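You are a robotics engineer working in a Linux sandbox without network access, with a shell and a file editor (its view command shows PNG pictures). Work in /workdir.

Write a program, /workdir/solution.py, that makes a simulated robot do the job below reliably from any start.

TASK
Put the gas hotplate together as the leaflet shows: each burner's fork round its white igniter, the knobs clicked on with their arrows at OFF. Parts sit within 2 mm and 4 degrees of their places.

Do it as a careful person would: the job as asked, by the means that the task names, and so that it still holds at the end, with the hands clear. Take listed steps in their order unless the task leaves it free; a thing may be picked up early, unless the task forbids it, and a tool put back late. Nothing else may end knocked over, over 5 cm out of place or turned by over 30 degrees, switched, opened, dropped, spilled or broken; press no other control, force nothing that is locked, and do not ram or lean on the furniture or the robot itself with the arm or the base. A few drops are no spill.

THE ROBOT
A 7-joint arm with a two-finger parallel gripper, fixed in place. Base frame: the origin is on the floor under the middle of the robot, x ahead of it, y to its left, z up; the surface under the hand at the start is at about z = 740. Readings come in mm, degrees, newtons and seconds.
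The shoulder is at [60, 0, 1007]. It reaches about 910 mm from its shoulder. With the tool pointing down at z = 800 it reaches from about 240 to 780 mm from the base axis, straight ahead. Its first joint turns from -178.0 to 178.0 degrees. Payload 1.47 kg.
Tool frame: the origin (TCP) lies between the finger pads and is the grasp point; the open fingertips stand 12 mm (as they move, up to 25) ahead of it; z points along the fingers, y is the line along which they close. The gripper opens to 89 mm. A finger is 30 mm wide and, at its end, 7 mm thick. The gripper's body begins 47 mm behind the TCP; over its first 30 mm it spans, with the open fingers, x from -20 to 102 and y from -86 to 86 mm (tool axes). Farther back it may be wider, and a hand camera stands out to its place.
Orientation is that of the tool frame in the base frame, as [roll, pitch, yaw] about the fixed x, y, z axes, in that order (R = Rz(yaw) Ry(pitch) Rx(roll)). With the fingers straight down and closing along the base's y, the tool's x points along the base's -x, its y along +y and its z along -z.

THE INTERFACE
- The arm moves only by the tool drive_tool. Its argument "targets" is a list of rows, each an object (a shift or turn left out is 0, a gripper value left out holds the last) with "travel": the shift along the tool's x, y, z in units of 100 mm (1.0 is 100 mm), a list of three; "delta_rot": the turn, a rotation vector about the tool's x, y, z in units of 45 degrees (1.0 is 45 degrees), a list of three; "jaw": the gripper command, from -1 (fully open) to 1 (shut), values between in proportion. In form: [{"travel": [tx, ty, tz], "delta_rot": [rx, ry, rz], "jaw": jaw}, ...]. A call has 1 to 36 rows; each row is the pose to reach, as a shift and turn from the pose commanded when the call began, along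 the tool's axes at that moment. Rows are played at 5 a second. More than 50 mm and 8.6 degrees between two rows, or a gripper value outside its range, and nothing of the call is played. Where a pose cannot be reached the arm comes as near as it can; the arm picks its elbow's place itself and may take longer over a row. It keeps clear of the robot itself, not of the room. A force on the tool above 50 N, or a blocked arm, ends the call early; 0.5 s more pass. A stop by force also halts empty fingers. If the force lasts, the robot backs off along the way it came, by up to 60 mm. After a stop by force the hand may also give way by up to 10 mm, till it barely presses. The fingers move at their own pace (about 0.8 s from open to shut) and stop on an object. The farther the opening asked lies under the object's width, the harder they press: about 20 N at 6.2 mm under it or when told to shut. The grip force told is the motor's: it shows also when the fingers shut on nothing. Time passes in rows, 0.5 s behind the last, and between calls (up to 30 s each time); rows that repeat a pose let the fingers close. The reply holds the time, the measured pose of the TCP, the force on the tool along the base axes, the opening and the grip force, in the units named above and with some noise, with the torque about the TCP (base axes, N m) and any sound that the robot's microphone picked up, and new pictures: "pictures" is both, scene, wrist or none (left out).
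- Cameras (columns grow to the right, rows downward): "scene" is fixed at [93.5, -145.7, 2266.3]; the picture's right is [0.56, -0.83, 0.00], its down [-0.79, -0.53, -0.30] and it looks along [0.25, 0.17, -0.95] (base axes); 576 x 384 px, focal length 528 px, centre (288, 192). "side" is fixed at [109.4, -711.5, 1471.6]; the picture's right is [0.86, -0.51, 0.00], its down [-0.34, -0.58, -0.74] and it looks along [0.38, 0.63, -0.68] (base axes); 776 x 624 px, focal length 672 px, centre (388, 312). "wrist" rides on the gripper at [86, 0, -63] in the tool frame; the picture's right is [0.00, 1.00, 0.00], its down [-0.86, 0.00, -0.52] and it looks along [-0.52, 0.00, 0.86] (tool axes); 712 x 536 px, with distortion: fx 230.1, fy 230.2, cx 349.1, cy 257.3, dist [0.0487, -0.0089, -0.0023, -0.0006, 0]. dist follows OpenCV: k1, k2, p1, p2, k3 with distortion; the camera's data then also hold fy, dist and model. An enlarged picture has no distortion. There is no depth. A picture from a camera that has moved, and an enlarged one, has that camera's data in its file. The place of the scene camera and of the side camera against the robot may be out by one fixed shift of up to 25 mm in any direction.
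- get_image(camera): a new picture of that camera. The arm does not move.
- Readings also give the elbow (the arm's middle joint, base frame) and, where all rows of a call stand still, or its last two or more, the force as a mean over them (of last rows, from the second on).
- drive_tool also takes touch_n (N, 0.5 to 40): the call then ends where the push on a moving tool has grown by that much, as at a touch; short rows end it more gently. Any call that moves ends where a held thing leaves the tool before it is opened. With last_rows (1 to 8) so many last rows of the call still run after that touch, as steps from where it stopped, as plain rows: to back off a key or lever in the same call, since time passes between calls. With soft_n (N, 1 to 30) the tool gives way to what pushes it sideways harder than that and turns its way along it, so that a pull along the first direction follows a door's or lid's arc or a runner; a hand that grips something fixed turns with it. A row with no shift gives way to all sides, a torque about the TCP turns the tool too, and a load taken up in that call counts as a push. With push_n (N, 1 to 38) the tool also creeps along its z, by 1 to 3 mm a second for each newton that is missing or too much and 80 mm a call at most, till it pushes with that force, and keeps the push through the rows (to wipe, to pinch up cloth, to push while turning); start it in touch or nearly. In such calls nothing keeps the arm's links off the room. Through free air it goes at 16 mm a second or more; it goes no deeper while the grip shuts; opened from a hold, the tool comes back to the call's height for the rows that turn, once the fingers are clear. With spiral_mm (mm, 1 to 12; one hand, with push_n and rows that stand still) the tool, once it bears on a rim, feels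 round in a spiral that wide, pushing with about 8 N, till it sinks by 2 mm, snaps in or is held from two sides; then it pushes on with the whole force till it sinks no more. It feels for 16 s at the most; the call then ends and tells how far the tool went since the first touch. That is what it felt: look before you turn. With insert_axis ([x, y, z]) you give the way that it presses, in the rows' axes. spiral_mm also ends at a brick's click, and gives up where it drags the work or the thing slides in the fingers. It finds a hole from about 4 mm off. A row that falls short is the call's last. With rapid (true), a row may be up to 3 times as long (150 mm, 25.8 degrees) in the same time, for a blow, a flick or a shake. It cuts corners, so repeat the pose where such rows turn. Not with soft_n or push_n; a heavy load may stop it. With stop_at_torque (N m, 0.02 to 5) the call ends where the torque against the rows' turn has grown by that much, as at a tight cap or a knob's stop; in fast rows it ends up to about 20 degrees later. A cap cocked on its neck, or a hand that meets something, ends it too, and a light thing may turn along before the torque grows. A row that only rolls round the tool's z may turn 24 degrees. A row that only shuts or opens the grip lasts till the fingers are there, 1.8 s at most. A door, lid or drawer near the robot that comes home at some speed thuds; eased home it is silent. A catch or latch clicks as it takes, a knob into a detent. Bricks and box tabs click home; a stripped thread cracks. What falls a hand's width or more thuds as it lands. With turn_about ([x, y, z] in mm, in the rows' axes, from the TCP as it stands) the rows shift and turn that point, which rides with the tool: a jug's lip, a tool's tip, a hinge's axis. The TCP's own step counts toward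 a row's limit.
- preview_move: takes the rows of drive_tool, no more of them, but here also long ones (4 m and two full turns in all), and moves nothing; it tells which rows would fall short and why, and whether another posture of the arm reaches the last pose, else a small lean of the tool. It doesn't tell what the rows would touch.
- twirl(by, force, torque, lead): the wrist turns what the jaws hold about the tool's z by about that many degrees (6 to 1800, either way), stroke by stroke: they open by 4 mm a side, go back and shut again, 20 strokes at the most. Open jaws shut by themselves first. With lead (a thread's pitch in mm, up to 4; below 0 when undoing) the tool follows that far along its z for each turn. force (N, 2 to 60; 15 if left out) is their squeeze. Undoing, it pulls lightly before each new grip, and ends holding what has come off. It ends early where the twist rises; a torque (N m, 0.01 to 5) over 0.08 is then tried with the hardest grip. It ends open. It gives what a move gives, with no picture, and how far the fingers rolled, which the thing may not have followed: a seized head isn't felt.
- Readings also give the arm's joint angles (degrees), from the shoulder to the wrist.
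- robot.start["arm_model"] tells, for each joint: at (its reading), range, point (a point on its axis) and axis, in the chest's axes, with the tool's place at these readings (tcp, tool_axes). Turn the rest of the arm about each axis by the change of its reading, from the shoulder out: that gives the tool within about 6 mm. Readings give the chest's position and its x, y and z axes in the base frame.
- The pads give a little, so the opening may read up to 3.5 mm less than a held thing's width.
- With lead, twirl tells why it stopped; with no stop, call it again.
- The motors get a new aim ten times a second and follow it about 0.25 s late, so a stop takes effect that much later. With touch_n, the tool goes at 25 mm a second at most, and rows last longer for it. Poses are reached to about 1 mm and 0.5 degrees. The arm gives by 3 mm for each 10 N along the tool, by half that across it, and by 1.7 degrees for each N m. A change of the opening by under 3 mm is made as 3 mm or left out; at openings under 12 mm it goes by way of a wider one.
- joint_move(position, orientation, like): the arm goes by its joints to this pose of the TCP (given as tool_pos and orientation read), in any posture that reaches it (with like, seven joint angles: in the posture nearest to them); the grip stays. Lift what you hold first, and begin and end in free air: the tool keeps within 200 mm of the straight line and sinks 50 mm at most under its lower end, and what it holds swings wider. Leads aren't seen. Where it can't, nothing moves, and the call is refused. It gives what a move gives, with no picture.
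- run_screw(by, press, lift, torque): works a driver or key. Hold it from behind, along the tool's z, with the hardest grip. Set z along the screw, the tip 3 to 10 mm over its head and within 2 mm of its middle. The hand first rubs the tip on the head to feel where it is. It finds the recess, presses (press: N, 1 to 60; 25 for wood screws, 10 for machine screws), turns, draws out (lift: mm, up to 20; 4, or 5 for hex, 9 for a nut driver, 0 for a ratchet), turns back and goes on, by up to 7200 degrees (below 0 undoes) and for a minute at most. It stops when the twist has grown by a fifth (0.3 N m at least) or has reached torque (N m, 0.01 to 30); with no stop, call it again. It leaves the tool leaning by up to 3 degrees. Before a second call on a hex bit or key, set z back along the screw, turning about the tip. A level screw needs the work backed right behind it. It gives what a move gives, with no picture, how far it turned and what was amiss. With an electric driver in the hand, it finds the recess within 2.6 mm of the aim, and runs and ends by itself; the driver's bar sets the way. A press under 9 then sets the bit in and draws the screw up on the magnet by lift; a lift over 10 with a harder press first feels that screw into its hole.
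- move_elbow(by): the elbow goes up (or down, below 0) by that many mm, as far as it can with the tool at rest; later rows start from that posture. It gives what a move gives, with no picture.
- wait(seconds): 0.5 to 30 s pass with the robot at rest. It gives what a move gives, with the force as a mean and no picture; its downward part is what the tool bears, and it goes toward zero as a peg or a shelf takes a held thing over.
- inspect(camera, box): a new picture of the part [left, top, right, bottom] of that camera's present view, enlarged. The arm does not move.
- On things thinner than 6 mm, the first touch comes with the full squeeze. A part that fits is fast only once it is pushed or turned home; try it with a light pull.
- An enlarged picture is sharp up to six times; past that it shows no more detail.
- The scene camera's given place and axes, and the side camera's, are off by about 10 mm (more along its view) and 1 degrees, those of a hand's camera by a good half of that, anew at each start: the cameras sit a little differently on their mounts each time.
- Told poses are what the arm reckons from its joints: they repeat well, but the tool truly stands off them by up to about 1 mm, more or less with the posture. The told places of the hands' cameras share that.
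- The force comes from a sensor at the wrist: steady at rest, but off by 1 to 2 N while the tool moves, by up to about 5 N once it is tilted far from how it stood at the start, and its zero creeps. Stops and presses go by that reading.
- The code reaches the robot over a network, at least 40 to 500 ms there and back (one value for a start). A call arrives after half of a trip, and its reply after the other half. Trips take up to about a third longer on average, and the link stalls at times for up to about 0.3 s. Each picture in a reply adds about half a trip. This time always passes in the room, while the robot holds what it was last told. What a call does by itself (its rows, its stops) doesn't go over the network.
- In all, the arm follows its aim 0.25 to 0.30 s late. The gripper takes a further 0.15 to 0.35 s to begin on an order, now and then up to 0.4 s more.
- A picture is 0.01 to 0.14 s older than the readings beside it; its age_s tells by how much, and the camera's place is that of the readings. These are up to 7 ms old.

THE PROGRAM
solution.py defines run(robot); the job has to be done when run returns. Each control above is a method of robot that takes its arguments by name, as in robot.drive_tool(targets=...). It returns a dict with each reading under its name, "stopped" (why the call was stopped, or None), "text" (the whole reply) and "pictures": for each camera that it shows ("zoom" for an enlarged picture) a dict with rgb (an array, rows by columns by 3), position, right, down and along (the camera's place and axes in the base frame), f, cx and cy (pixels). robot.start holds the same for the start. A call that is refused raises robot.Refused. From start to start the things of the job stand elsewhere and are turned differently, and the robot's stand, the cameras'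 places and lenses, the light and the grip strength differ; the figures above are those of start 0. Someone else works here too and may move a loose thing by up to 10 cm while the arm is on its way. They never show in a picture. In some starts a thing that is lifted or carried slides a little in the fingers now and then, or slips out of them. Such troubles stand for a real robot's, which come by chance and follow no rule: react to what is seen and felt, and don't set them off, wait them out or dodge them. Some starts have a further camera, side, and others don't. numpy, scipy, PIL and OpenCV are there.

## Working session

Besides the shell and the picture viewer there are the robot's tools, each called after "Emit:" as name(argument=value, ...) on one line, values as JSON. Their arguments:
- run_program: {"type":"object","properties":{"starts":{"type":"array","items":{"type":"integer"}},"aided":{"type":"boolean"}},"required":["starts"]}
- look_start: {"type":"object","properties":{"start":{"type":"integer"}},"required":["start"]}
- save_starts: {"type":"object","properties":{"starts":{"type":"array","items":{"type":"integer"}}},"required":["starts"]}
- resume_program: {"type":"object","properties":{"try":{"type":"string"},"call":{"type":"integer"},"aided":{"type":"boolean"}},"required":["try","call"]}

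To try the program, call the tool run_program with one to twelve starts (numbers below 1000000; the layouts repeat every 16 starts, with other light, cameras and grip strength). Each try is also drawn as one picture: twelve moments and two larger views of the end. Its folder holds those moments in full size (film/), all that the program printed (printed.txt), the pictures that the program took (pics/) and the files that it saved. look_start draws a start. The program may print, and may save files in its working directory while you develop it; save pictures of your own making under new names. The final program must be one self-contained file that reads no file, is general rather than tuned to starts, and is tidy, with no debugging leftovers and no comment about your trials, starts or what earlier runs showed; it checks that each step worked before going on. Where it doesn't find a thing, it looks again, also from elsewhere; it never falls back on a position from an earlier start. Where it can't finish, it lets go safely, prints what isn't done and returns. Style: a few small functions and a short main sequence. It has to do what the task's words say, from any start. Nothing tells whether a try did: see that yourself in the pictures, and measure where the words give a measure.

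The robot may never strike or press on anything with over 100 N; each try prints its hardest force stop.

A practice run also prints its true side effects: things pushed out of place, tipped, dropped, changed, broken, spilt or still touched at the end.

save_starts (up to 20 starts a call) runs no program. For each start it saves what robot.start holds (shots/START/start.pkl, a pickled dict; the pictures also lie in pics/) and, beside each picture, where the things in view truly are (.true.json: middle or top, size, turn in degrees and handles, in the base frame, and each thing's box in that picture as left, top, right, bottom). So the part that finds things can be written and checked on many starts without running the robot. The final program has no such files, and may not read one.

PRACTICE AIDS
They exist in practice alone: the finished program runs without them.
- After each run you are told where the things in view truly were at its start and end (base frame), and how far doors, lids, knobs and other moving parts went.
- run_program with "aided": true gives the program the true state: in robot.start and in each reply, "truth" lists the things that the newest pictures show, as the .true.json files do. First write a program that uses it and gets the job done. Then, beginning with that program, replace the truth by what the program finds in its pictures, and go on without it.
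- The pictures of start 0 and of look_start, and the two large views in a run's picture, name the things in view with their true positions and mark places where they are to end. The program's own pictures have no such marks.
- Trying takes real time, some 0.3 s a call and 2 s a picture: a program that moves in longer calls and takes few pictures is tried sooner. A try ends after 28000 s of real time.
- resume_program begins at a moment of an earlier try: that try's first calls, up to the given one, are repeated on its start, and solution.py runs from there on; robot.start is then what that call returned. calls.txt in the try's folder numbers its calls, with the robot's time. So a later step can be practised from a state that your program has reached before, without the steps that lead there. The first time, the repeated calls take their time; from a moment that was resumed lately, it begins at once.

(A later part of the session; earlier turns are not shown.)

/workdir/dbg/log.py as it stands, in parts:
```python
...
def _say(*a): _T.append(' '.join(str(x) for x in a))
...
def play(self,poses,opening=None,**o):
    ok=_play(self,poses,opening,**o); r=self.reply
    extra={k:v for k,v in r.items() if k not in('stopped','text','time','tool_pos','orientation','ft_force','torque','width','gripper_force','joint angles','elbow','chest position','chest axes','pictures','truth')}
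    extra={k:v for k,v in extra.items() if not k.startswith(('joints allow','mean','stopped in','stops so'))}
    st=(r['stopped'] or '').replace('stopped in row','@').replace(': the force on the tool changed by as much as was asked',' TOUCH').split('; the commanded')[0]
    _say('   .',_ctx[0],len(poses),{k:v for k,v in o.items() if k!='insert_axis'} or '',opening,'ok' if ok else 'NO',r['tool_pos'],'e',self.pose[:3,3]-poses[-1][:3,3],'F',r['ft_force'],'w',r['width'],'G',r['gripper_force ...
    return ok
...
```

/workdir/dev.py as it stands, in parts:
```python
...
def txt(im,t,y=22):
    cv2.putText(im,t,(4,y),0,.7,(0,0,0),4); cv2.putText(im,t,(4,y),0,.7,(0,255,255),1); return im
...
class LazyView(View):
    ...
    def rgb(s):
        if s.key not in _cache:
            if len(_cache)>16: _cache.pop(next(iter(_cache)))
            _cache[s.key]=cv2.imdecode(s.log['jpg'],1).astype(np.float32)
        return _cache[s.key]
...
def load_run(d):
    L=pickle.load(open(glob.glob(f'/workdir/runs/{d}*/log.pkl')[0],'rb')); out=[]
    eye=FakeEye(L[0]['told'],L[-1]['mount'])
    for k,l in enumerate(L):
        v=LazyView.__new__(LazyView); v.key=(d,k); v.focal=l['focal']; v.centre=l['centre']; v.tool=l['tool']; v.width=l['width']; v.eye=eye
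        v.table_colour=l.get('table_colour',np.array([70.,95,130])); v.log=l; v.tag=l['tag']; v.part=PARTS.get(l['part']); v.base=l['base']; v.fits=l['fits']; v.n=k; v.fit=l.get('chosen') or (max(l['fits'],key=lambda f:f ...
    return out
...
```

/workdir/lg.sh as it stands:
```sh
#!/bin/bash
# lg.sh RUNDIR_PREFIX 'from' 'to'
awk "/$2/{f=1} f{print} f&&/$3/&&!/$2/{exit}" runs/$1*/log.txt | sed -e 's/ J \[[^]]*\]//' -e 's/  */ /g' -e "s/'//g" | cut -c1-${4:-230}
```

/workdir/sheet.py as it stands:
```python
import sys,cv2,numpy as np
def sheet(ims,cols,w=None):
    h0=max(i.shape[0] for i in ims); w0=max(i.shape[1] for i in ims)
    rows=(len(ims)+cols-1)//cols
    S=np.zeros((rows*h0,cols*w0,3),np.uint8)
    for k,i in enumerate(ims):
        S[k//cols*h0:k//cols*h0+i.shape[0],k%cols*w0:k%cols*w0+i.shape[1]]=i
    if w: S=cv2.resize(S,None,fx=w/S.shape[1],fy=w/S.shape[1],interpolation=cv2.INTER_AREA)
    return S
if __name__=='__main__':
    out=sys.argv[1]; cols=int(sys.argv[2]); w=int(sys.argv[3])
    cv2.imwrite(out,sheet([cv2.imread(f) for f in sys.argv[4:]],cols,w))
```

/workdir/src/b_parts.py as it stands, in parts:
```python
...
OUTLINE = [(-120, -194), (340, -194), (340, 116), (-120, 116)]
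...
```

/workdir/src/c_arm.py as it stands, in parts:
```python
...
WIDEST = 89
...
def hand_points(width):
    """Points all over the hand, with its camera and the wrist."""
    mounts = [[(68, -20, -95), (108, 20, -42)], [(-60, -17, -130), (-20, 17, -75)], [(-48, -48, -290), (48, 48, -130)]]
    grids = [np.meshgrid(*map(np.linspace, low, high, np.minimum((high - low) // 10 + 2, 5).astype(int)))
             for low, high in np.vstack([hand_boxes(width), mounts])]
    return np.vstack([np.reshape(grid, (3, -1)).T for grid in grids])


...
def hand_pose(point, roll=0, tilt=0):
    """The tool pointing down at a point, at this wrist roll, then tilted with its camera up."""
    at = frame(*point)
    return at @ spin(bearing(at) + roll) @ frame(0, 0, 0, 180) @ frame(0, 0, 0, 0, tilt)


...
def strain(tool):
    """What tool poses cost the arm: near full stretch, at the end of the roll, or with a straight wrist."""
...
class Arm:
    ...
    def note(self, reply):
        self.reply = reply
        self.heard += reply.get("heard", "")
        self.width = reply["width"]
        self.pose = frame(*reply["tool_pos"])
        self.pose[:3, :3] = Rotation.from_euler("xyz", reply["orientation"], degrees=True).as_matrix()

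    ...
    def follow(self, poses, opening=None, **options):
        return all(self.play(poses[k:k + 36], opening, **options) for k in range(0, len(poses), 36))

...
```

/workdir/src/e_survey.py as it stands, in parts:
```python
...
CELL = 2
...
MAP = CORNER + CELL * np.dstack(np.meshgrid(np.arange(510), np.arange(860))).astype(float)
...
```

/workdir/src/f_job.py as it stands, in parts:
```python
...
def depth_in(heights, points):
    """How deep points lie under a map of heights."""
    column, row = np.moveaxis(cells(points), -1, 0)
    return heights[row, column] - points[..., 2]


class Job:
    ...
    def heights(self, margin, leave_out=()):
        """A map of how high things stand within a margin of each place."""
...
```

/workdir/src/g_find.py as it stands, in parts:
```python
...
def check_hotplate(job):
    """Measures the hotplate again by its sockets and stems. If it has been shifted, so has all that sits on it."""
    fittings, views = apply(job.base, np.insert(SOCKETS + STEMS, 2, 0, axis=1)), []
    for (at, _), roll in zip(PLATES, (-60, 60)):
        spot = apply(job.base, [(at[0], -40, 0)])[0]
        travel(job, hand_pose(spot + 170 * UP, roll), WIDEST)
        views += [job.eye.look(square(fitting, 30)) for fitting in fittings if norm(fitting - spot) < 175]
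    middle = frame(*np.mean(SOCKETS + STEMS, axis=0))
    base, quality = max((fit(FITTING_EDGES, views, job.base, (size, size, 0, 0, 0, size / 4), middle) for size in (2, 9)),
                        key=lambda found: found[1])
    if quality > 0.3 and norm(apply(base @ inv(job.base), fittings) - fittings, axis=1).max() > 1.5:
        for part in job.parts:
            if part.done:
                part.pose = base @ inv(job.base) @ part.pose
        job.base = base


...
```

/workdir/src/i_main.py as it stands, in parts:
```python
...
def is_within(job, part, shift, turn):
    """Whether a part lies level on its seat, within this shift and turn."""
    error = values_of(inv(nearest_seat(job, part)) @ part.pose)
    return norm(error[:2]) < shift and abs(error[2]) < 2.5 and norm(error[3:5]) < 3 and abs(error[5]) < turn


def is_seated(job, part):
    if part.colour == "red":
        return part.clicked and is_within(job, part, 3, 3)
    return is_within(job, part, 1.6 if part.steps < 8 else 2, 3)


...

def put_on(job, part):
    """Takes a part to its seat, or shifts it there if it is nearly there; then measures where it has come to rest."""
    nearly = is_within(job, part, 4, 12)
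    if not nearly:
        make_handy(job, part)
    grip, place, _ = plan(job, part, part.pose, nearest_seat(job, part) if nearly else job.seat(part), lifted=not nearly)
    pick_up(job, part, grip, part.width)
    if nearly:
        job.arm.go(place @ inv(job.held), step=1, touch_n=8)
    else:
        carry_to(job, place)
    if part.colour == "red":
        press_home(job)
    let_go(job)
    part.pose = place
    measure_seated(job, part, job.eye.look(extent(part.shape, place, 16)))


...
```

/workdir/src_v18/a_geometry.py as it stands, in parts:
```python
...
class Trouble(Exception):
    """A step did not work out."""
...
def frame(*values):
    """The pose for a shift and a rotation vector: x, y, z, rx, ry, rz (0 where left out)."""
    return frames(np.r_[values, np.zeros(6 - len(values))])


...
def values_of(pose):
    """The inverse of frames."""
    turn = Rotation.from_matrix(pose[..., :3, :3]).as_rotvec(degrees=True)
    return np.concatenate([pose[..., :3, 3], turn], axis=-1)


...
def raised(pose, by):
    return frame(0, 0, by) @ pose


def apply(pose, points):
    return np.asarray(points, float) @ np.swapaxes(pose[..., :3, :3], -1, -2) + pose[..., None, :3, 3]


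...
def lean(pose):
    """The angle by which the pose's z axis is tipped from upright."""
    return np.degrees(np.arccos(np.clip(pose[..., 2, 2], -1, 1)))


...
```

View /workdir/start0/pics/000_side.png

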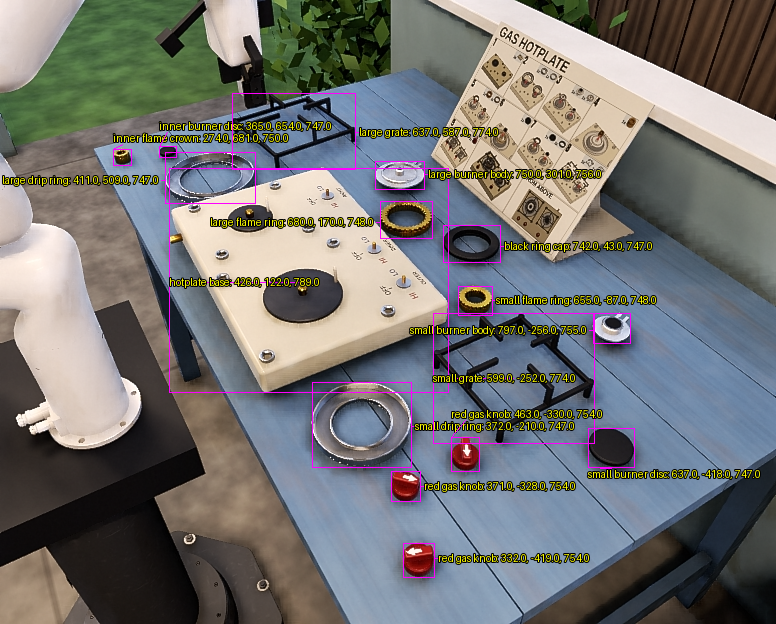

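```bash
cd /workdir && cp -r src src_v19 && export OMP_NUM_THREADS=1 OPENBLAS_NUM_THREADS=1 && grep -h "seated" runs/017*/log.txt runs/018*/log.txt | awk '{print $2}' | sort | uniq -c; grep -h "seated False" runs/017*/log.txt runs/018*/log.txt; python t34.py 017 018 2>&1 | cut -c1-170; grep -E "^==|seated|REVIEW|!!|REFOUND|hotplate" runs/018_start100/log.txt | cut -c1-150 | head -60
```

```text
      4 False
    197 True
  seated False [ 2.6  3.4 22.2 -3.   1.7 50.1]
  seated False [ 3.9  2.7 21.8 -3.1  1.5 40.1]
  seated False [-1.9  1.7  3.7  6.6 -0.3 70. ]
  seated False [ 5.2  5.7 20.3  0.8  4.3 69.9]
hotplate middle in its frame [110.   -27.44 -11.29] sd [0.33 0.3  0.51]
large drip ring    load   n15 meas-true [0.1 0.4 0.8] sd [0.7 0.9]
small drip ring    load   n17 meas-true [ 0.1 -0.3  0.5] sd [0.5 0.7]
large burner body  load   n 3 meas-true [-0.1  0.2  0.4] sd [0.5 0.2]
small burner body  load   n 3 meas-true [ 0.1 -0.5  1. ] sd [0.6 0.2]
inner flame crown  load   n 3 meas-true [-0.3  0.4 -0.3] sd [0.4 0.3]
large flame ring   load   n 3 meas-true [-0.   0.5  0.5] sd [0.1 0.2]
small flame ring   load   n 3 meas-true [-0.4 -0.1  0. ] sd [0.2 0.1]
inner burner disc  load   n 3 meas-true [-0.5  0.4 -0.5] sd [0.3 0.1]
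black ring cap     load   n 3 meas-true [-0.2  0.5 -0.2] sd [0.3 0.4]
small burner disc  load   n 3 meas-true [-0.4  0.   0.3] sd [0.2 0.1]
large grate        load   n 6 meas-true [-0.2  0.2 -0.2] sd [0.4 0.4]
small grate        load   n 6 meas-true [-0.1  0.4  0. ] sd [0.5 0.5]
red gas knob       load   n 9 meas-true [0.1 0.1 0.6] sd [0.6 0.5]
large drip ring    review n10 meas-true [-0.1  0.7  0.6] sd [0.4 0.4] true-seat [ 0.2 -0.8] sd [0.6 0.3] max 1.6
small drip ring    review n 9 meas-true [0.3 0.3 0.6] sd [0.5 0.4] true-seat [-0.4  0. ] sd [0.4 0.2] max 0.8
large flame ring   review n 2 meas-true [ 0.5 -0.2  0.5] sd [0.  0.1] true-seat [0.  0.1] sd [0. 0.] max 0.1
small flame ring   review n 2 meas-true [ 0.2  0.7 -0.3] sd [0. 0.] true-seat [0.2 0.2] sd [0. 0.] max 0.2
inner burner disc  review n 8 meas-true [ 0.1 -0.2 -0.3] sd [0.5 0.2] true-seat [0.2 0.8] sd [0.7 0.6] max 1.5
black ring cap     review n 6 meas-true [-0.2  0.3  0.2] sd [0.4 0.3] true-seat [-0.  -0.7] sd [0.2 0.3] max 0.9
small burner disc  review n 6 meas-true [-0.1  0.4 -0.2] sd [0.3 0.4] true-seat [0.4 0. ] sd [0.3 0.2] max 0.9
large grate        review n 3 meas-true [-0.2  0.1  0. ] sd [0.2 0.5] true-seat [1. 0.] sd [0.3 0.4] max 1.4
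small grate        review n 3 meas-true [ 0.1  0.1 -0.1] sd [0.5 0.3] true-seat [ 0.5 -0.6] sd [0.3 0.2] max 1.1
red gas knob       review n 9 meas-true [-0.   0.1  0.1] sd [0.6 0.2] true-seat [-0.  -0.5] sd [0.6 0.2] max 1.0
large drip ring    seat   n14 meas-true [-0.1  0.3  0.4] sd [0.6 0.7] true-seat [-0.  -0.2] sd [0.4 0.7] max 1.6
small drip ring    seat   n13 meas-true [ 0.1 -0.2  0.6] sd [0.6 0.5] true-seat [-0.1  0.3] sd [0.6 0.5] max 1.4
large burner body  seat   n 3 meas-true [-0.4  0.2  0.4] sd [0.5 0.4] true-seat [ 0.8 -0.5] sd [0.5 0.3] max 1.5
small burner body  seat   n 3 meas-true [-0.6 -0.2 -0. ] sd [0.6 0.3] true-seat [0.1 0. ] sd [0.5 0.6] max 0.9
inner flame crown  seat   n 3 meas-true [-0.3  0.3 -0.4] sd [0.6 0.1] true-seat [ 0.7 -0.5] sd [0.8 0.4] max 1.4
large flame ring   seat   n 3 meas-true [ 0.1 -0.1 -0.1] sd [0.3 0.2] true-seat [-0.2 -0.2] sd [0.4 0.5] max 0.9
small flame ring   seat   n 3 meas-true [-0.2 -0.1 -0.5] sd [0.5 0.6] true-seat [0.6 0.5] sd [0.5 0.6] max 1.8
inner burner disc  seat   n 4 meas-true [-0.3  0.2 -0.4] sd [0.3 0.4] true-seat [ 0.6 -0.2] sd [0.6 0.2] max 1.4
black ring cap     seat   n 3 meas-true [-0.1  0.2 -0. ] sd [0.2 0.2] true-seat [ 0.  -0.7] sd [0.2 0.3] max 0.9
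small burner disc  seat   n 3 meas-true [-0.5  0.5  0. ] sd [0.1 0.4] true-seat [0.3 0.2] sd [0.2 0.4] max 0.9
large grate        seat   n 3 meas-true [-0.4 -0.   0. ] sd [0.5 0.4] true-seat [0.9 0.4] sd [0.5 0.3] max 1.4
small grate        seat   n 3 meas-true [0.2 0.1 0.2] sd [0.3 0.4] true-seat [ 0.4 -0.7] sd [0.3 0.2] max 1.1
red gas knob       seat   n 9 meas-true [ 0.   0.1 -0. ] sd [0.6 0.3] true-seat [ 0.  -0.3] sd [0.6 0.5] max 1.0
  hotplate [467.5 194.5 799.6  -0.1  -0.1 -90.6] [('0.76', array([ 0.2, -0.1,  0. ])), ('0.76', array([ 0.2, -0.1,  0. ]))]
== large drip ring
  seated True [ 0.3 -0.2  0.1 -0.2  0.1 -0. ]
== small drip ring
  seated True [-0.1  0.7  0.  -0.3 -0.   0. ]
== large burner body
!! travel the arm did not get to its goal: stopped in row 6: the held thing left the tool; the commanded pose is now the measured one
  hotplate [467.5 194.5 799.6  -0.1  -0.1 -90.6] [('0.80', array([ 0.2, -0.2,  0. ])), ('0.79', array([ 0.2, -0.1,  0. ]))]
  REFOUND #52 [663.6 250.1 740.8] ERR [-0.9 -0.2  0.5] tilt 0/0 yaw -0.3
  REVIEW open: ['large burner body']
  seated True [ 0.   0.4  1.6 -0.1 -0.  -0.2]
== small burner body
  seated True [ 0.1 -0.6  0.8 -0.1  0.1  0.7]
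== inner flame crown
  seated True [ 0.2  0.6 -0.4  0.4 -0.2 -0. ]
== large flame ring
  seated True [-0.2 -0.8 -0.4  0.2  0.5  0. ]
== small flame ring
  seated True [ 0.5  0.9 -0.8  0.1  0.1  0. ]
== inner burner disc
  seated True [ 0.1  0.5 -1.  -0.2  0.  -0. ]
== black ring cap
  seated True [-0.1 -0.6 -0.6  0.3  0.3  0. ]
== small burner disc
  seated True [ 0.5  1.  -0.4  0.1 -0.1 -0. ]
  REVIEW open: []
  hotplate [467.5 194.5 799.6  -0.1  -0.1 -90.6] [('0.80', array([0.2, 0.2, 0. ])), ('0.81', array([0.2, 0.2, 0. ]))]
== large grate
  seated True [ 0.4  0.6  0.2 -0.   0.1 -0. ]
== small grate
  seated True [-0.7 -0.6  0.4  0.1 -0.  -0.1]
== red gas knob
  seated True [ 0.3 -0.1  0.2  0.2  0.   0.1]
== red gas knob
  seated True [ 0.   0.1  0.5 -0.1 -0.1 -0.1]
== red gas knob
  seated True [ 0.2  0.1  0.2 -0.   0.1 -0. ]
  REVIEW open: []
  hotplate [467.5 194.5 799.6  -0.1  -0.1 -90.6] [('0.57', array([ 0.2, -0. ,  0. ])), ('0.57', array([ 0.2, -0. ,  0. ]))]
```

```bash
cd /workdir && python - <<'E'
import re
def sub(f,a,b):
    s=open(f).read(); assert s.count(a)==1,(f,a,s.count(a)); open(f,'w').write(s.replace(a,b))
sub('src/g_find.py','axis=1).max() > 1.5:','axis=1).max() > 0.9:')
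sub('src/i_main.py','''def is_seated(job, part):
    if part.colour == "red":
        return part.clicked and is_within(job, part, 3, 3)
    return is_within(job, part, 1.6 if part.steps < 8 else 2, 3)
''','''def is_seated(job, part, shift=1.9):
    if part.colour == "red":
        return part.clicked and is_within(job, part, 3, 3)
    return is_within(job, part, shift, 3)
''')
sub('src/i_main.py','''        put_on(job, part)
    part.done = not part.lost and is_seated(job, part)
''','''        put_on(job, part)
    part.done = not part.lost and is_seated(job, part, min(1.15 + 0.15 * part.steps, 1.9))
''')
E
cat > dbg/drop.py <<'E'


# practice only: lets chosen parts go once on their way, some of them tipped, to exercise the recovery
_rng=np.random.default_rng(); _dropped=set()
_travel=travel
def _release(job,part):
    arm=job.arm
    arm.play([arm.aim]*4,WIDEST); arm.width=0
    raise Trouble('dropped on purpose')
def travel(job,goal,opening=None):
    arm=job.arm; part=job.load
    if part is None or part in _dropped or _ctx[0]!='carry_to' or job.parts.index(part) not in _WHICH: return _travel(job,goal,opening)
    _dropped.add(part)
    if _MODE=='tip':
        room=cv2.distanceTransform(np.uint8(job.table&(job.heights(0,[part])<job.floor+1)),cv2.DIST_L2,3)*CELL
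        best=None
        for _ in range(4000):
            k=_rng.integers(room.size)
            if room.ravel()[k]<part.radii[1]+55: continue
            t=hand_pose(np.r_[MAP.reshape(-1,2)[k],job.floor+120],_rng.uniform(-110,110),0)@frame(0,0,0,0,_rng.uniform(60,88))
            t[:3,3]+=np.r_[MAP.reshape(-1,2)[k],job.floor+120]-(t@job.held@part.middle)[:3,3]
            t=raised(t,max(depth_in(job.heights(24,[part]),apply(t,np.vstack([hand_points(WIDEST),apply(job.held,part.points)]))).max()+10,-60))
            c=strain(t)+strain(raised(t,100))+0.2*(t[2,3]-job.floor)-0.5*min(room.ravel()[k],130)
            if best is None or c<best[0]: best=c,t
        _travel(job,best[1]); _say('  DROP at',(arm.pose@job.held)[:3,3],'lean %.0f'%lean(arm.pose@job.held)); _release(job,part)
    got=[]
    arm.follow=lambda rows,*a,**k:got.extend(rows) or True
    _travel(job,goal,opening); del arm.follow
    at=apply(inv(job.base),(np.array(got)@job.held)[:,:3,3])[:,:2]
    rim=np.minimum(at-OUTLINE[0],OUTLINE[2]-at).min(axis=1)
    first=min(int(np.argmax(rim>-part.radii[1]-15)),len(got)-3); k=int(_rng.integers(first,len(got)-2))
    if k>30: arm.follow(got[:k-20]); got=got[k-20:]; k=20
    rows=got[:k+3]; steps=values_of(inv(arm.aim)@np.array(rows)); jaw=float(1-2*max(part.width+6,14)/WIDEST)
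    T=[{"travel":(s[:3]/100).tolist(),"delta_rot":(s[3:]/45).tolist(),**({'jaw':jaw} if i>=k else {})} for i,s in enumerate(steps)]
    arm.note(arm.robot.drive_tool(targets=T)); arm.aim=arm.pose; arm.width=0
    _say('  DROP at',(got[k]@job.held)[:3,3],'rim %.0f'%rim[min(k,len(rim)-1)])
    raise Trouble('dropped on purpose')
E
cat > dbg/m_tip.py <<'E'
_MODE='tip'; _WHICH=set(range(2,10))|{12,13}
def _go(job,parts,f=assemble):
    for p in parts:
        try: f(job,[p])
        except Trouble as t: _say('  SKIPPED',p.name,t); p.done=True
_r0=review
def assemble(job,parts):
    for p in job.parts[10:12]: p.done=True
    _go(job,[p for p in parts if not p.done])
def review(job): pass
MOST_STEPS=10
E
cat > rec.sh <<'E'
#!/bin/bash
for d in runs/$1*; do echo "--- $d"; grep -E "^==|DROP|REFOUND|!!|SKIP|seated|TURN|ASIDE|REVIEW|Trace|Error" $d/log.txt | grep -v "on purpose" | grep -v 'REVIEW open: \[\]' | sed -E -e 's/ +/ /g' -e 's/REFOUND (#[0-9]+) \[ ?([0-9-]+)[^ ]* ([0-9-]+)[^ ]* ([0-9]+)[^]]*\] ERR/F\1(\2,\3,\4)/' -e 's/DROP at \[[^]]*\]/D/' -e 's/ASIDE \[[^]]*\]/A/' -e 's/TURN grip tool lean/T/' -e 's/ seated True.*/ OK/' -e 's/ seated False/ BAD/' -e 's/the arm did not get to its goal: //' -e 's/; the commanded.*//' -e 's/SKIPPED.*/SKIP/' -e 's/the (large|small|inner|black|red) [a-z]+( (ring|body|crown|disc|cap|knob))? //' -e 's/stopped in row/@/' -e 's/: the held thing left the tool/ slip/' -e 's/ yaw [0-9.-]+//' -e "s/REVIEW open: /R/" -e "s/'//g" | tr -d '\n' | sed 's/==/\n/g' | grep -vE "^ [a-z ]+ OK$" | cut -c1-${2:-600}; done
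E
./build.sh dbg/log.py dbg/drop.py dbg/m_tip.py
```

```text
1535 solution.py
```

Emit:
run_program(starts=[102,103], aided=true)

```text
start 102: the program ran to its end; ended at 6725 s after 2352 calls; force stops 2, the hardest at 59 N; side effects: none; picture: runs/019_start102/film.png
truly, at the start (base frame, mm): hotplate base middle [425.0, 22.0, 789.0], turned -88.0 degrees; large drip ring middle [360.0, 376.0, 747.0], turned -91.0 degrees; large burner body middle [724.0, 208.0, 756.0], turned 118.0 degrees; large flame ring middle [669.0, 71.0, 748.0], turned -91.0 degrees; black ring cap middle [725.0, -76.0, 747.0], turned -125.0 degrees; inner flame crown middle [535.0, 560.0, 750.0], turned 15.0 degrees; inner burner disc middle [384.0, 575.0, 747.0], turned 157.0 degrees; large grate middle [634.0, 405.0, 774.0], turned -175.0 degrees; small drip ring middle [328.0, -322.0, 747.0], turned -102.0 degrees; small burner body middle [677.0, -252.0, 755.0], turned -111.0 degrees; small flame ring middle [458.0, -306.0, 748.0], turned -13.0 degrees; small burner disc middle [823.0, -329.0, 747.0], turned -126.0 degrees; small grate middle [614.0, -469.0, 774.0], turned -1.0 degrees; red gas knob middle [364.0, -458.0, 754.0], turned -37.0 degrees; red gas knob middle [385.0, -525.0, 754.0], turned -46.0 degrees; red gas knob middle [451.0, -439.0, 754.0], turned -115.0 degrees
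truly, at the end (base frame, mm): hotplate base middle [425.0, 22.0, 789.0], turned -88.0 degrees; large drip ring middle [448.0, 133.0, 807.0], turned -120.0 degrees; large burner body middle [443.0, 133.0, 822.0], turned -89.0 degrees; large flame ring middle [449.0, 132.0, 834.0], turned -30.0 degrees; black ring cap middle [759.0, -233.0, 747.0], turned -165.0 degrees; inner flame crown middle [450.0, 133.0, 836.0], turned 4.0 degrees; inner burner disc middle [396.0, 525.0, 747.0], turned -58.0 degrees; large grate middle [634.0, 405.0, 774.0], turned -175.0 degrees; small drip ring middle [455.0, -102.0, 807.0], turned -72.0 degrees; small burner body middle [286.0, 541.0, 755.0], turned -14.0 degrees; small flame ring middle [463.0, -95.0, 815.0], turned 34.0 degrees; small burner disc middle [464.0, -94.0, 826.0], turned 164.0 degrees; small grate middle [614.0, -469.0, 774.0], turned -1.0 degrees; red gas knob middle [300.0, 78.0, 817.0], turned -88.0 degrees; red gas knob middle [305.0, -106.0, 817.0], turned -88.0 degrees; red gas knob middle [672.0, 160.0, 757.0], turned -106.0 degrees
 burner body is not to be seen
Trying again: the small burner body is not to be seen
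Trying again: the small burner body is not to be seen
Trying again: the small burner body is not to be seen
Trying again: the small burner body is not to be seen
Trying again: the small burner body is not to be seen
Trying again: the small burner body is not to be seen
Trying again: the small burner body is not to be seen
Trying again: the small burner body is not to be seen
Trying again: the arm did not get to its goal: stopped in row 36: the arm was blocked; the commanded pose is now the measured one
Trying again: the arm did not get to its goal: stopped in row 5: the held thing left the tool; the commanded pose is now the measured one
Trying again: dropped on purpose
Trying again: dropped on purpose
Trying again: the fingers did not close on the small flame ring
Trying again: dropped on purpose
Trying again: dropped on purpose
Trying again: the arm did not get to its goal: stopped in row 4: the held thing left the tool; the commanded pose is now the measured one
Trying again: the fingers did not close on the black ring cap
Trying again: the arm did not get to its goal: stopped in row 4: the held thing left the tool; the commanded pose is now the measured one
Trying again: the fingers did not close on the black ring cap
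Trying again: dropped on purpose
Trying again: the fingers did not close on the small burner disc
Trying again: the arm did not get to its goal: out of reach
Trying again: the small burner disc is not to be seen
Trying again: the arm did not get to its goal: out of reach
Trying again: the small burner disc is not to be seen
Trying again: the small burner disc is not to be seen
Trying again: the arm did not get to its goal: out of reach
Trying again: the fingers met something on their way to the red gas knob
Trying again: dropped on purpose
solution.py:1169: RuntimeWarning: invalid value encountered in arccos
  costs = grip_costs(job, part, part.pose @ options, width, [part]) + 10 * fouling + np.degrees(np.arccos(upright)) - 3 * bite
Trying again: the arm did not get to its goal: stopped in row 36: the force on the tool passed its limit at 50 N (the readings are from after the stop); the commanded pose is now the measured one
Trying again: the red gas knob is not to be seen
Trying again: the fingers met something on their way to the red gas knob
Trying again: the red gas knob is not to be seen
Trying again: dropped on purpose
The hotplate is put together.

start 103: the program ran to its end; ended at 3707 s after 1600 calls; force stops 0; side effects: none; picture: runs/019_start103/film.png
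truly, at the start (base frame, mm): hotplate base middle [445.0, 70.0, 789.0], turned -90.0 degrees; large drip ring middle [387.0, 418.0, 747.0], turned -88.0 degrees; large burner body middle [719.0, 216.0, 756.0], turned -72.0 degrees; large flame ring middle [715.0, 71.0, 748.0], turned -176.0 degrees; black ring cap middle [745.0, -53.0, 747.0], turned -86.0 degrees; inner flame crown middle [323.0, 631.0, 750.0], turned 63.0 degrees; inner burner disc middle [437.0, 578.0, 747.0], turned -140.0 degrees; large grate middle [679.0, 541.0, 774.0], turned 68.0 degrees; small drip ring middle [360.0, -275.0, 747.0], turned -1.0 degrees; small burner body middle [712.0, -168.0, 755.0], turned 96.0 degrees; small flame ring middle [856.0, -231.0, 748.0], turned -48.0 degrees; small burner disc middle [720.0, -312.0, 747.0], turned 151.0 degrees; small grate middle [562.0, -332.0, 774.0], turned -84.0 degrees; red gas knob middle [436.0, -524.0, 754.0], turned 40.0 degrees; red gas knob middle [351.0, -467.0, 754.0], turned 25.0 degrees; red gas knob middle [498.0, -508.0, 754.0], turned -31.0 degrees
truly, at the end (base frame, mm): hotplate base middle [446.0, 70.0, 789.0], turned -90.0 degrees; large drip ring middle [473.0, 180.0, 807.0], turned -118.0 degrees; large burner body middle [468.0, 180.0, 822.0], turned -91.0 degrees; large flame ring middle [474.0, 180.0, 834.0], turned 105.0 degrees; black ring cap middle [946.0, -191.0, 747.0], turned -94.0 degrees; inner flame crown middle [364.0, -359.0, 755.0], turned -110.0 degrees; inner burner disc middle [473.0, 180.0, 845.0], turned 92.0 degrees; large grate middle [679.0, 541.0, 774.0], turned 68.0 degrees; small drip ring middle [473.0, -55.0, 807.0], turned 28.0 degrees; small burner body middle [324.0, 463.0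, 764.0], turned 94.0 degrees; small flame ring middle [472.0, -65.0, 815.0], turned -30.0 degrees; small burner disc middle [471.0, -66.0, 826.0], turned 117.0 degrees; small grate middle [562.0, -332.0, 774.0], turned -84.0 degrees; red gas knob middle [322.0, 130.0, 817.0], turned -89.0 degrees; red gas knob middle [322.0, -55.0, 817.0], turned -90.0 degrees; red gas knob middle [783.0, -388.0, 757.0], turned -157.0 degrees
Trying again: dropped on purpose
Trying again: dropped on purpose
Trying again: the arm did not get to its goal: stopped in row 7: the held thing left the tool; the commanded pose is now the measured one
Trying again: the fingers met something on their way to the small burner body
Trying again: the fingers met something on their way to the small burner body
Trying again: dropped on purpose
solution.py:1169: RuntimeWarning: invalid value encountered in arccos
  costs = grip_costs(job, part, part.pose @ options, width, [part]) + 10 * fouling + np.degrees(np.arccos(upright)) - 3 * bite
Trying again: the fingers met something on their way to the inner flame crown
Trying again: the fingers met something on their way to the inner flame crown
Trying again: dropped on purpose
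Trying again: the arm did not get to its goal: stopped in row 14: the arm was blocked; the commanded pose is now the measured one
Trying again: dropped on purpose
Trying again: dropped on purpose
Trying again: the arm did not get to its goal: out of reach
Trying again: the arm did not get to its goal: out of reach
Trying again: the arm did not get to its goal: out of reach
Trying again: the arm did not get to its goal: out of reach
Trying again: the arm did not get to its goal: out of reach
Trying again: the arm did not get to its goal: out of reach
Trying again: the arm did not get to its goal: out of reach
Trying again: the arm did not get to its goal: out of reach
Trying again: dropped on purpose
Trying again: the fingers did not close on the small burner disc
Trying again: the arm did not get to its goal: out of reach
Trying again: the arm did not get to its goal: out of reach
Trying again: the arm did not get to its goal: out of reach
Trying again: the arm did not get to its goal: out of reach
Trying again: the arm did not get to its goal: out of reach
Trying again: the arm did not get to its goal: out of reach
Trying again: dropped on purpose
Trying again: the fingers met something on their way to the red gas knob
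Trying again: the fingers met something on their way to the red gas knob
Trying again: the fingers met something on their way to the red gas knob
Trying again: the fingers met something on their way to the red gas knob
Trying again: the arm did not get to its goal: stopped in row 5: the held thing left the tool; the commanded pose is now the measured one
The hotplate is put together.
```

```bash
cd /workdir && ./rec.sh 019 1300
```

```text
--- runs/019_start102

 large burner body D lean 63 F#39(414,419,742) [ 0.2 -0.2 1.7] tilt 0/0 OK
 small burner body!! travel @ 32 slip!! find_again is not to be seen!! find_again is not to be seen!! find_again is not to be seen!! find_again is not to be seen!! find_again is not to be seen!! find_again is not to be seen!! find_again is not to be seen!! find_again is not to be seen!! find_again is not to be seen SKIP
 inner flame crown!! travel @ 36: the arm was blocked A tool 20 roll 34 part lean 0 drop -0!! travel out of reach F#415(728,137,742) [0.3 0.2 2.6] tilt 2/0!! travel @ 5 slip F#435(728,140,741) [0.4 0.3 1.7] tilt 1/0 OK
 large flame ring D lean 62 F#458(687,-232,741) [ 0.3 -0.4 2. ] tilt 0/0 OK
 small flame ring D lean 61 F#481(725,163,741) [ 0.7 -0.1 1.6] tilt 1/0 BAD [-0.5 -0.8 -1.7 2.5 -3.1 -0.1]!! pick_up the fingers did not close on ring F#504(453,-101,805) [-0.2 -0.2 -1.4] tilt 8/0 OK
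 inner burner disc D lean 83 REFOUND #527 [ 691.9 -212.6 755.2] tilt 179 T 10 roll 95 A tool 66 roll -66 part lean 104 drop -0 F#547(447,537,755) [-0.2 -0.2 1.5] tilt 180/180 T 10 roll 104 A tool 66 roll 67 part lean 103 drop -0 REFOUND #567 [ 337.2 -338.4 754.9] tilt 180 T 10 roll 74 A tool 67 roll 77 part lean 103 drop 1 REFOUND #587 [ 340. -293.8 755.3] tilt 180 T 10 roll -61 A tool 66 roll -79 part lean 104 drop -0 F#607(396,525,755) [0.3 0.6 1.3] tilt 179/180 SKIP
 black ring cap D lean 67 F#627(787,-228,741) [0.3 0.3 1.4] tilt 1/0!! travel @ 4 slip F#647(780,-233,741) [0.7 0. 1. ] tilt 0/0!! pick_up the fingers did not close on cap F#667(774,-233,740) [ 0. -1.3 0.6] tilt 0/0!! travel @ 4 slip F#687(767,-236,741) [0.3 0.2 1.2] tilt 0/0!! pick_up the fingers did not close on cap F#707(759,-231,740) [0.3 1.1 0.8] tilt 0/0 SKIP
 small burner disc D lean 17 F#727(688,128,741) [0.4 0.3 1.3] tilt 1/0 BAD [-7.7 -3.9 -5.8 -4.1 3.9 -0.1]!! pick_up the fingers did not close on disc!! travel out of reach!! find_again is not to be seen!! travel out of reach!! find_again is not to be seen!! find_again is not to be seen!! travel out of reach SKIP
 red gas knob!! pick_up the fingers met something on their way to knob F#973(467,-454,742) [1.1 0.1 1.6] tilt 0/0 D lean 61 F#1010(686,155,759) [ 0.9 -0.3 3.3] tilt 88/88 T 63 roll 147!! travel @ 36: the force on the tool passed its limit at 50 N (the readings are from after the stop)!! find_again is not to be seen F#1082(686,155,759) [ 1. -0.6 2.8] tilt 88/88 T 62 roll 148!! pick_up the fingers met something on their way to knob!! find_again is not to be seen F#1161(686,155,761) [ 1.5 -0.8 5.6] tilt 87/88 SKIP
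 red gas knob D lean 84 F#1182(357,-396,767) [-0.3 -0.3 1. ] tilt 178/180 T 32 roll 2 A tool 65 roll 92 part lean 85 drop -0 F#1202(337,-345,760) [ 0.3 0.6 -0.6] tilt 128/125 T 28 roll 103 A tool 64 roll 36 part lean 36 drop 1 F#1222(331,-425,741) [ 0. -0.4 0.8] tilt 0/0 OK
--- runs/019_start103

 large burner body D lean 74 F#39(444,394,740) [-0.1 -0.4 -0.3] tilt 0/0 OK
 small burner body D lean 80 F#63(426,413,740) [-0.6 -0.3 0. ] tilt 0/0!! travel @ 7 slip F#83(527,355,768) [-0.2 -0.2 -0.8] tilt 180/180 T 40 roll 77!! pick_up the fingers met something on their way to body F#103(528,355,768) [-0.8 -0.9 -1.1] tilt 180/180 T 40 roll 77!! pick_up the fingers met something on their way to body F#123(528,355,768) [-0.4 -0.8 -0.9] tilt 180/180 T 40 roll 92 A tool 68 roll -108 part lean 72 drop -0 F#149(329,462,749) [-0.7 -1. -0.4] tilt 47/47 SKIP
 inner flame crown D lean 78 F#169(309,-310,754) [-0.4 0.8 -0.8] tilt 89/90 T 59 roll -148!! pick_up the fingers met something on their way to crown F#189(309,-309,752) [-0.8 1. -2. ] tilt 89/90 T 59 roll -147!! pick_up the fingers met something on their way to crown F#209(308,-309,752) [-0.9 1. -2.4] tilt 89/90 T 59 roll -147 A tool 30 roll -63 part lean 0 drop -0 REFOUND #229 [735.1 213.1 759.6] tilt 178 T 20 roll 115 A tool 66 roll 30 part lean 94 drop 1 F#249(372,-361,753) [-1.4 0.9 -1.2] tilt 89/90 SKIP
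 large flame ring D lean 64 F#272(731,180,739) [-0.4 -0.8 -0.4] tilt 2/0 OK
 small flame ring!! travel @ 14: the arm was blocked A tool 43 roll 59 part lean 1 drop -0!! travel @ 4: the arm was blocked F#295(861,-219,738) [-0.5 -0.4 -1.5] tilt 1/0 OK
 inner burner disc D lean 60 F#318(867,-264,738) [-0.5 0. -1.8] tilt 1/0 BAD [-0.2 0.7 -2.7 0.3 0.3 0. ] BAD [ 0.5 1.2 -3.2 0. -0.1 -0. ] BAD [ 0.7 0.8 -3.1 0.1 -0.1 -0. ] BAD [ 0.2 0.2 -3.2 0.2 -0. -0. ] BAD [-0.1 0.5 -3. -0.1 0. -0. ] BAD [-0.5 0.4 -3.1 0.2 -0.1 -0. ] BAD [-0.3 0.8 -3.3 0.1 0. 0. ] BAD [-0.4 -0.4 -2.9 0. 0.2 0. ] SKIP
 black ring cap D lean 71 F#362(945,-191,737) [-0.7 -0.2 -2.2] tilt 0/0 T 10 roll -74!! travel out of reach!! travel out of reach!! travel out of reach!! travel out of reach!! travel out of reach!! travel out of reach!! travel out of reach!! travel out of reach SKIP
 small burner disc D lean 66 F#494(492,580,738) [-0.3 -1. -1.9] tilt 0/0 BAD [ 2.3 -5.9 -4. -7. -2.1 0.1]!! pick_up the fingers did not close on disc!! travel out of reach!! travel out of reach!! travel out of reach!! travel out of reach!! travel out of reach!! travel out of reach SKIP
 red gas knob D lean 69 F#706(787,-400,755) [-1.1 -0.1 -1.5] tilt 90/90 T 64 roll 140!! pick_up the fingers met something on their way to knob F#726(787,-400,755) [-1. 0.1 -1.9] tilt 89/90 T 64 roll 139!! pick_up the fingers met something on their way to knob F#746(787,-400,754) [-1. 0.1 -2.3] tilt 89/90 T 64 roll 140!! pick_up the fingers met something on their way to knob F#766(787,-400,755) [-0.9 0.1 -1.3] tilt 89/90 T 64 roll 139!! pick_up the fingers met something on their way to knob F#786(787,-400,754) [-0.7 -0. -2.3] tilt 90/90 SKIP
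 red gas knob!! travel @ 5 slip F#809(464,483,738) [-0.7 -0.2 -1.9] tilt 1/0 OK
```

```bash
cd /workdir && export OMP_NUM_THREADS=1 OPENBLAS_NUM_THREADS=1; ./lg.sh 019_start102 '== small burner body' 'SKIPPED' 200 | grep -v "\. travel" | head -30; echo; ./lg.sh 019_start102 '== black ring cap' 'SKIPPED' 200 | grep -v "\. travel.* ok" | grep -v "cand\|hotplate" | sed -n 6,32p
```

```text
== small burner body
 fit measure_turn #43 q0.97 s4 d[-1.6 1.6 0.1 -0. 0. 33. ] ERR [-0.4 -0.2 0.7] tilt 0/0 yaw 0.0 [ 682.3 -254.4 741.2]
 plan tilt 0 roll -9 -> 6 cost 2 {lifted: True}
 fit measure #44 q0.86 s3 d[-0. -0.4 0.1 0. 0. -0.1] ERR [-0.7 -0. 0.7] tilt 0/0 yaw -0.0 [ 681.9 -254.2 741.2]
 . pick_up 2 None ok [683.2, -253.7, 810.4] e [1.3 0.5 0.7] F [-0.1, -0.8, 0.0] w 42.9 G 0.1 t 259.7
 . pick_up 9 {touch_n: 5} None ok [682.5, -254.1, 785.2] e [ 0.6 0.1 -0.5] F [0.0, -0.7, -0.2] w 42.9 G 0.1 t 262.2
 . pick_up 3 0 ok [682.6, -254.2, 785.4] e [ 0.5 -0. -0.2] F [0.1, -0.5, 0.2] w 32.4 G 28.0 t 264.1
!! travel the arm did not get to its goal: stopped in row 32: the held thing left the tool; the commanded pose is now the measured one
 . let_go 3 14 ok [334.9, 398.0, 807.5] e [ 0.2 -0.3 0. ] F [0.5, -0.7, -0.9] w 14.0 G 0.1 t 275.3
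 . let_go 8 None ok [334.4, 397.7, 867.6] e [-0.3 -0.7 0.1] F [0.3, -1.3, -1.0] w 14.0 G 0.0 t 277.6
 untwist [ 49. -12. 6. 113. 1. 79. -1.] None
 hotplate [449.8 132.8 801.1 -0.1 -0. -88.5] [(0.69, array([0.4, 0.1, 0.1])), (0.69, array([0.4, 0.1, 0.1]))]
 cand #63 [346.9 536.1 767.7] r 0.27 ERR [-0.6 -0.3 0.3] tilt 91/90 yaw -0.1
 cand #66 [230.7 411.7 770.3] r 0.09 ERR [-113.5 -133.5 -1.5] tilt 119/90 yaw -10.6
 cand #69 [211. 357.8 765.6] r 0.14 ERR [-106.1 -183.8 -2.7] tilt 84/90 yaw -6.6
 cand #77 [347.5 536. 768.7] r 0.28 ERR [ 0. -0.3 1.3] tilt 90/90 yaw -0.3
 cand #80 [252.8 531.3 767.1] r 0.15 ERR [-94.1 -2.9 -0.8] tilt 83/90 yaw -6.3
 cand #83 [ 209. -603.8 760.8] r 0.13 ERR [ -108.9 -1141.3 2.8] tilt 86/90 yaw 15.5
!! find_again the small burner body is not to be seen
 . let_go 3 95.8 ok [231.9, -599.1, 877.8] e [0.1 0.2 0.6] F [-0.1, -0.7, -0.3] w 88.8 G 0.1 t 542.5
 . let_go 7 None ok [232.1, -599.0, 937.2] e [0.3 0.3 0. ] F [-0.6, -0.6, -0.4] w 88.8 G 0.2 t 544.6
 untwist [-81. -12. 6. 113. 1. 79. -1.] None
 hotplate [449.8 132.8 801.1 -0.1 -0. -88.5] [(0.66, array([ 0.3, -0.2, 0. ])), (0.67, array([ 0.3, -0.2, 0. ]))]
 cand #102 [210.5 389. 766.5] r 0.14 ERR [-107.7 -151.9 8.4] tilt 83/90 yaw -27.3
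 cand #105 [214.7 491.8 775. ] r 0.21 ERR [-102.4 -46.7 5.1] tilt 85/90 yaw 39.7
 cand #108 [315.5 529.1 772.1] r 0.22 ERR [-3.7 -0.2 4.2] tilt 90/90 yaw -1.1
 cand #116 [254.7 566.1 752.6] r 0.21 ERR [-91.9 32.5 -8.6] tilt 59/90 yaw 12.2
 cand #119 [392.4 684.9 767.1] r 0.21 ERR [ 54.9 132.2 2.9] tilt 97/90 yaw -12.1
 cand #122 [ 240.3 -606.9 758.8] r 0.17 ERR [ -106.6 -1144.8 -1.3] tilt 95/90 yaw -15.9
!! find_again the small burner body is not to be seen

 . pick_up 3 0 ok [718.9, -116.1, 772.9] e [ 0.6 0.4 -0.3] F [-0.5, -1.3, -0.7] w 18.9 G 27.2 t 3520.4
 DROP at [ 734.8 -202.1 797.6] lean 67
 . carry_to 4 89 ok [712.2, -247.0, 810.3] e [-0.1 0.5 -0.8] F [-0.8, -0.8, -1.1] w 88.3 G 0.0 t 3528.9
!! carry_to dropped on purpose
 . let_go 3 14 ok [712.2, -247.0, 810.3] e [-0.1 0.4 -0.6] F [-0.9, -0.9, -1.2] w 14.0 G 0.0 t 3531.3
 . let_go 8 None ok [712.2, -247.5, 871.1] e [-0.1 -0. 0.2] F [-0.9, -1.4, -1.5] w 14.0 G 0.1 t 3533.6
 untwist [-13. -12. -7. 113. -1. 79. 1.] None
 REFOUND #627 [ 787.2 -228.7 741.4] ERR [0.3 0.3 1.4] tilt 1/0
 plan tilt 12 roll 33 -> -3 cost 60 {lifted: True}
 fit measure #628 q0.85 s3 d[-0.2 -0.1 -0.1 0. -0. 0. ] ERR [0.1 0.5 1.3] tilt 1/0 [ 787.1 -228.5 741.3]
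 . pick_up 2 None ok [775.0, -190.2, 801.9] e [ 0.1 -0.5 1.1] F [-1.0, -0.7, -0.6] w 29.2 G 0.1 t 3601.6
 . pick_up 9 {touch_n: 5} None ok [774.8, -189.9, 776.7] e [-0. -0.4 -0.1] F [-1.4, -0.8, -0.6] w 29.2 G 0.1 t 3604.1
 . pick_up 3 0 ok [775.0, -190.0, 777.7] e [ 0.2 -0.4 0.9] F [-1.3, -1.2, 1.8] w 16.7 G 28.5 t 3606.0
 . travel 25 None NO [765.4, -179.4, 807.5] e [ 330.2 -350.3 -101. ] F [-1.0, -0.8, -0.6] w 0.0 G 22.2 @ 4: the held thing left the tool t 3607.6
!! travel the arm did not get to its goal: stopped in row 4: the held thing left the tool; the commanded pose is now the measured one
 . let_go 3 14 ok [765.4, -179.5, 807.6] e [ 0. -0.1 0.1] F [-1.0, -0.7, -0.7] w 14.0 G 0.2 t 3609.7
 . let_go 7 None ok [765.9, -180.1, 867.8] e [ 0.3 -0.1 0.3] F [-1.1, -0.8, -0.7] w 14.0 G 0.1 t 3611.8
 REFOUND #647 [ 780.7 -233. 741. ] ERR [0.7 0. 1. ] tilt 0/0
 plan tilt 12 roll -35 -> 18 cost 55 {lifted: True}
 fit measure #648 q0.86 s3 d[ 0.1 0. 0.1 0. 0. -0. ] ERR [ 0.7 -0. 1.1] tilt 0/0 [ 780.6 -233. 741.1]
 . pick_up 2 None ok [747.1, -256.4, 800.3] e [-0.2 0.2 -0.1] F [-1.1, -0.3, -0.1] w 28.4 G 0.1 t 3674.5
 . pick_up 8 {touch_n: 5} None ok [746.9, -257.2, 776.5] e [-0.3 -0.5 0.1] F [-1.1, -0.1, -0.7] w 28.4 G 0.0 t 3676.8
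 . pick_up 3 0 ok [748.9, -256.4, 781.5] e [1.8 0.4 5.1] F [0.2, 0.0, 4.7] w 0.0 G 22.9 t 3678.9
!! pick_up the fingers did not close on the black ring cap
 . let_go 3 14 ok [749.0, -255.9, 782.5] e [1.4 0.8 4.8] F [-0.7, 0.3, 1.2] w 13.5 G 0.1 t 3681.2
 . let_go 7 None ok [747.2, -256.9, 835.4] e [-0.6 -0.3 -2.3] F [-1.3, -0.6, -0.6] w 14.0 G 0.1 t 3683.2
 REFOUND #667 [ 774. -233.3 740.6] ERR [ 0. -1.3 0.6] tilt 0/0
```

```bash
cd /workdir && ls -la --time-style=full-iso runs/019_start102/{solution.py,log.txt} runs/019_start103/{solution.py,log.txt} solution.py | cut -c30-; grep -h "blocked\|50 N" runs/019*/log.txt | grep "^   \." | sed -e 's/  */ /g' | cut -c1-260
```

```text
65 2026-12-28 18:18:21.848988710 +0000 runs/019_start102/log.txt
80 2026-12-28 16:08:06.930252618 +0000 runs/019_start102/solution.py
16 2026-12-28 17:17:31.829014064 +0000 runs/019_start103/log.txt
80 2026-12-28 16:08:07.013609868 +0000 runs/019_start103/solution.py
80 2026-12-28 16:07:36.841239967 +0000 solution.py
 . travel 36 None NO [656.8, -287.0, 832.0] e [-1.9 0.2 4.6] F [-0.7, 0.2, -1.8] w 32.1 G 28.4 J [ -63 83 30 59 -110 -58 43] @ 36: the arm was blocked {'the wrist leant on something, up to 39 N': ''} t 2614.6
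 . travel 36 46 NO [651.9, 128.5, 846.1] e [ 1.5 0.5 24.9] F [-0.9, -0.4, -1.1] w 45.9 G 0.0 J [ -36 33 51 126 -149 41 -8] @ 36: the force on the tool passed its limit at 50 N (the readings are from after the stop) t 5412.0
 . travel 15 None NO [822.3, -213.2, 817.8] e [ 1.4 -5.7 5.6] F [-4.5, -0.8, -0.7] w 54.0 G 27.8 J [-33 94 72 63 11 -58 -78] @ 14: the arm was blocked {'the forearm leant on something, up to 25 N': ''} t 1309.5
 . travel 25 None NO [820.8, -201.3, 822.0] e [ 113.7 -487.2 36.1] F [-5.0, -1.0, -0.6] w 54.0 G 27.8 J [-36 93 72 68 11 -58 -77] @ 4: the arm was blocked {'the forearm leant on something, up to 21 N': ''} t 1311.4
 . put_down 36 {'touch_n': 4} None NO [825.7, -202.3, 825.5] e [ 4.9 -1. 111. ] F [-5.1, -1.4, -0.8] w 54.0 G 27.5 J [-35 93 71 66 10 -57 -75] @ 7: the arm was blocked (forearm on something outside) {'the forearm leant on something, up to 56 N': '', 'hardest p
 . let_go 10 None NO [806.0, -192.8, 834.7] e [ 56.9 -32.1 -13.1] F [-5.2, -1.6, 1.6] w 88.5 G 0.1 J [-39 91 71 76 10 -62 -74] @ 4: the arm was blocked {'the forearm leant on something, up to 18 N': '', 'hardest press of base, trunk or arm so far': '54 N'} t 1
```

```bash
cd /workdir && export OMP_NUM_THREADS=1 OPENBLAS_NUM_THREADS=1; python - <<'E'
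from dev import *
V=load_run('019_start102'); W=load_run('019_start103')
ims=[]
for X,ks in((V,(58,61,62,63)),(W,(208,227,228,229))):
    for k in ks:
        v=X[k]; im=np.ascontiguousarray((255*(v.rgb[...,::-1]/255)**.8).astype(np.uint8)); ims.append(txt(im,str(k)))
cv2.imwrite('v/a.png',sheet(ims,4,1600))
print([ (t['name'],t['centre'],t['tilt']) for t in W[229].log['truth']])
E
grep -h "plan tilt" runs/01[678]*/log.txt | awk '{c=$9; b=(c<20?"<20":c<35?"<35":c<45?"<45":c<70?"<70":">70"); n[b" tilt "$3]++} END{for(k in n) print k,n[k]}' | sort
```

```text
[]
<20 tilt 0 232
<20 tilt 12 38
<20 tilt 20 18
<20 tilt 26 4
<35 tilt 0 9
<35 tilt 12 2
<35 tilt 26 1
<35 tilt 32 5
<35 tilt 38 1
<45 tilt 0 2
<45 tilt 12 2
<45 tilt 38 4
<45 tilt 44 2
<70 tilt 0 8
<70 tilt 12 3
<70 tilt 38 4
<70 tilt 44 1
>70 tilt 0 1
>70 tilt 20 1
>70 tilt 26 1
>70 tilt 44 20
```

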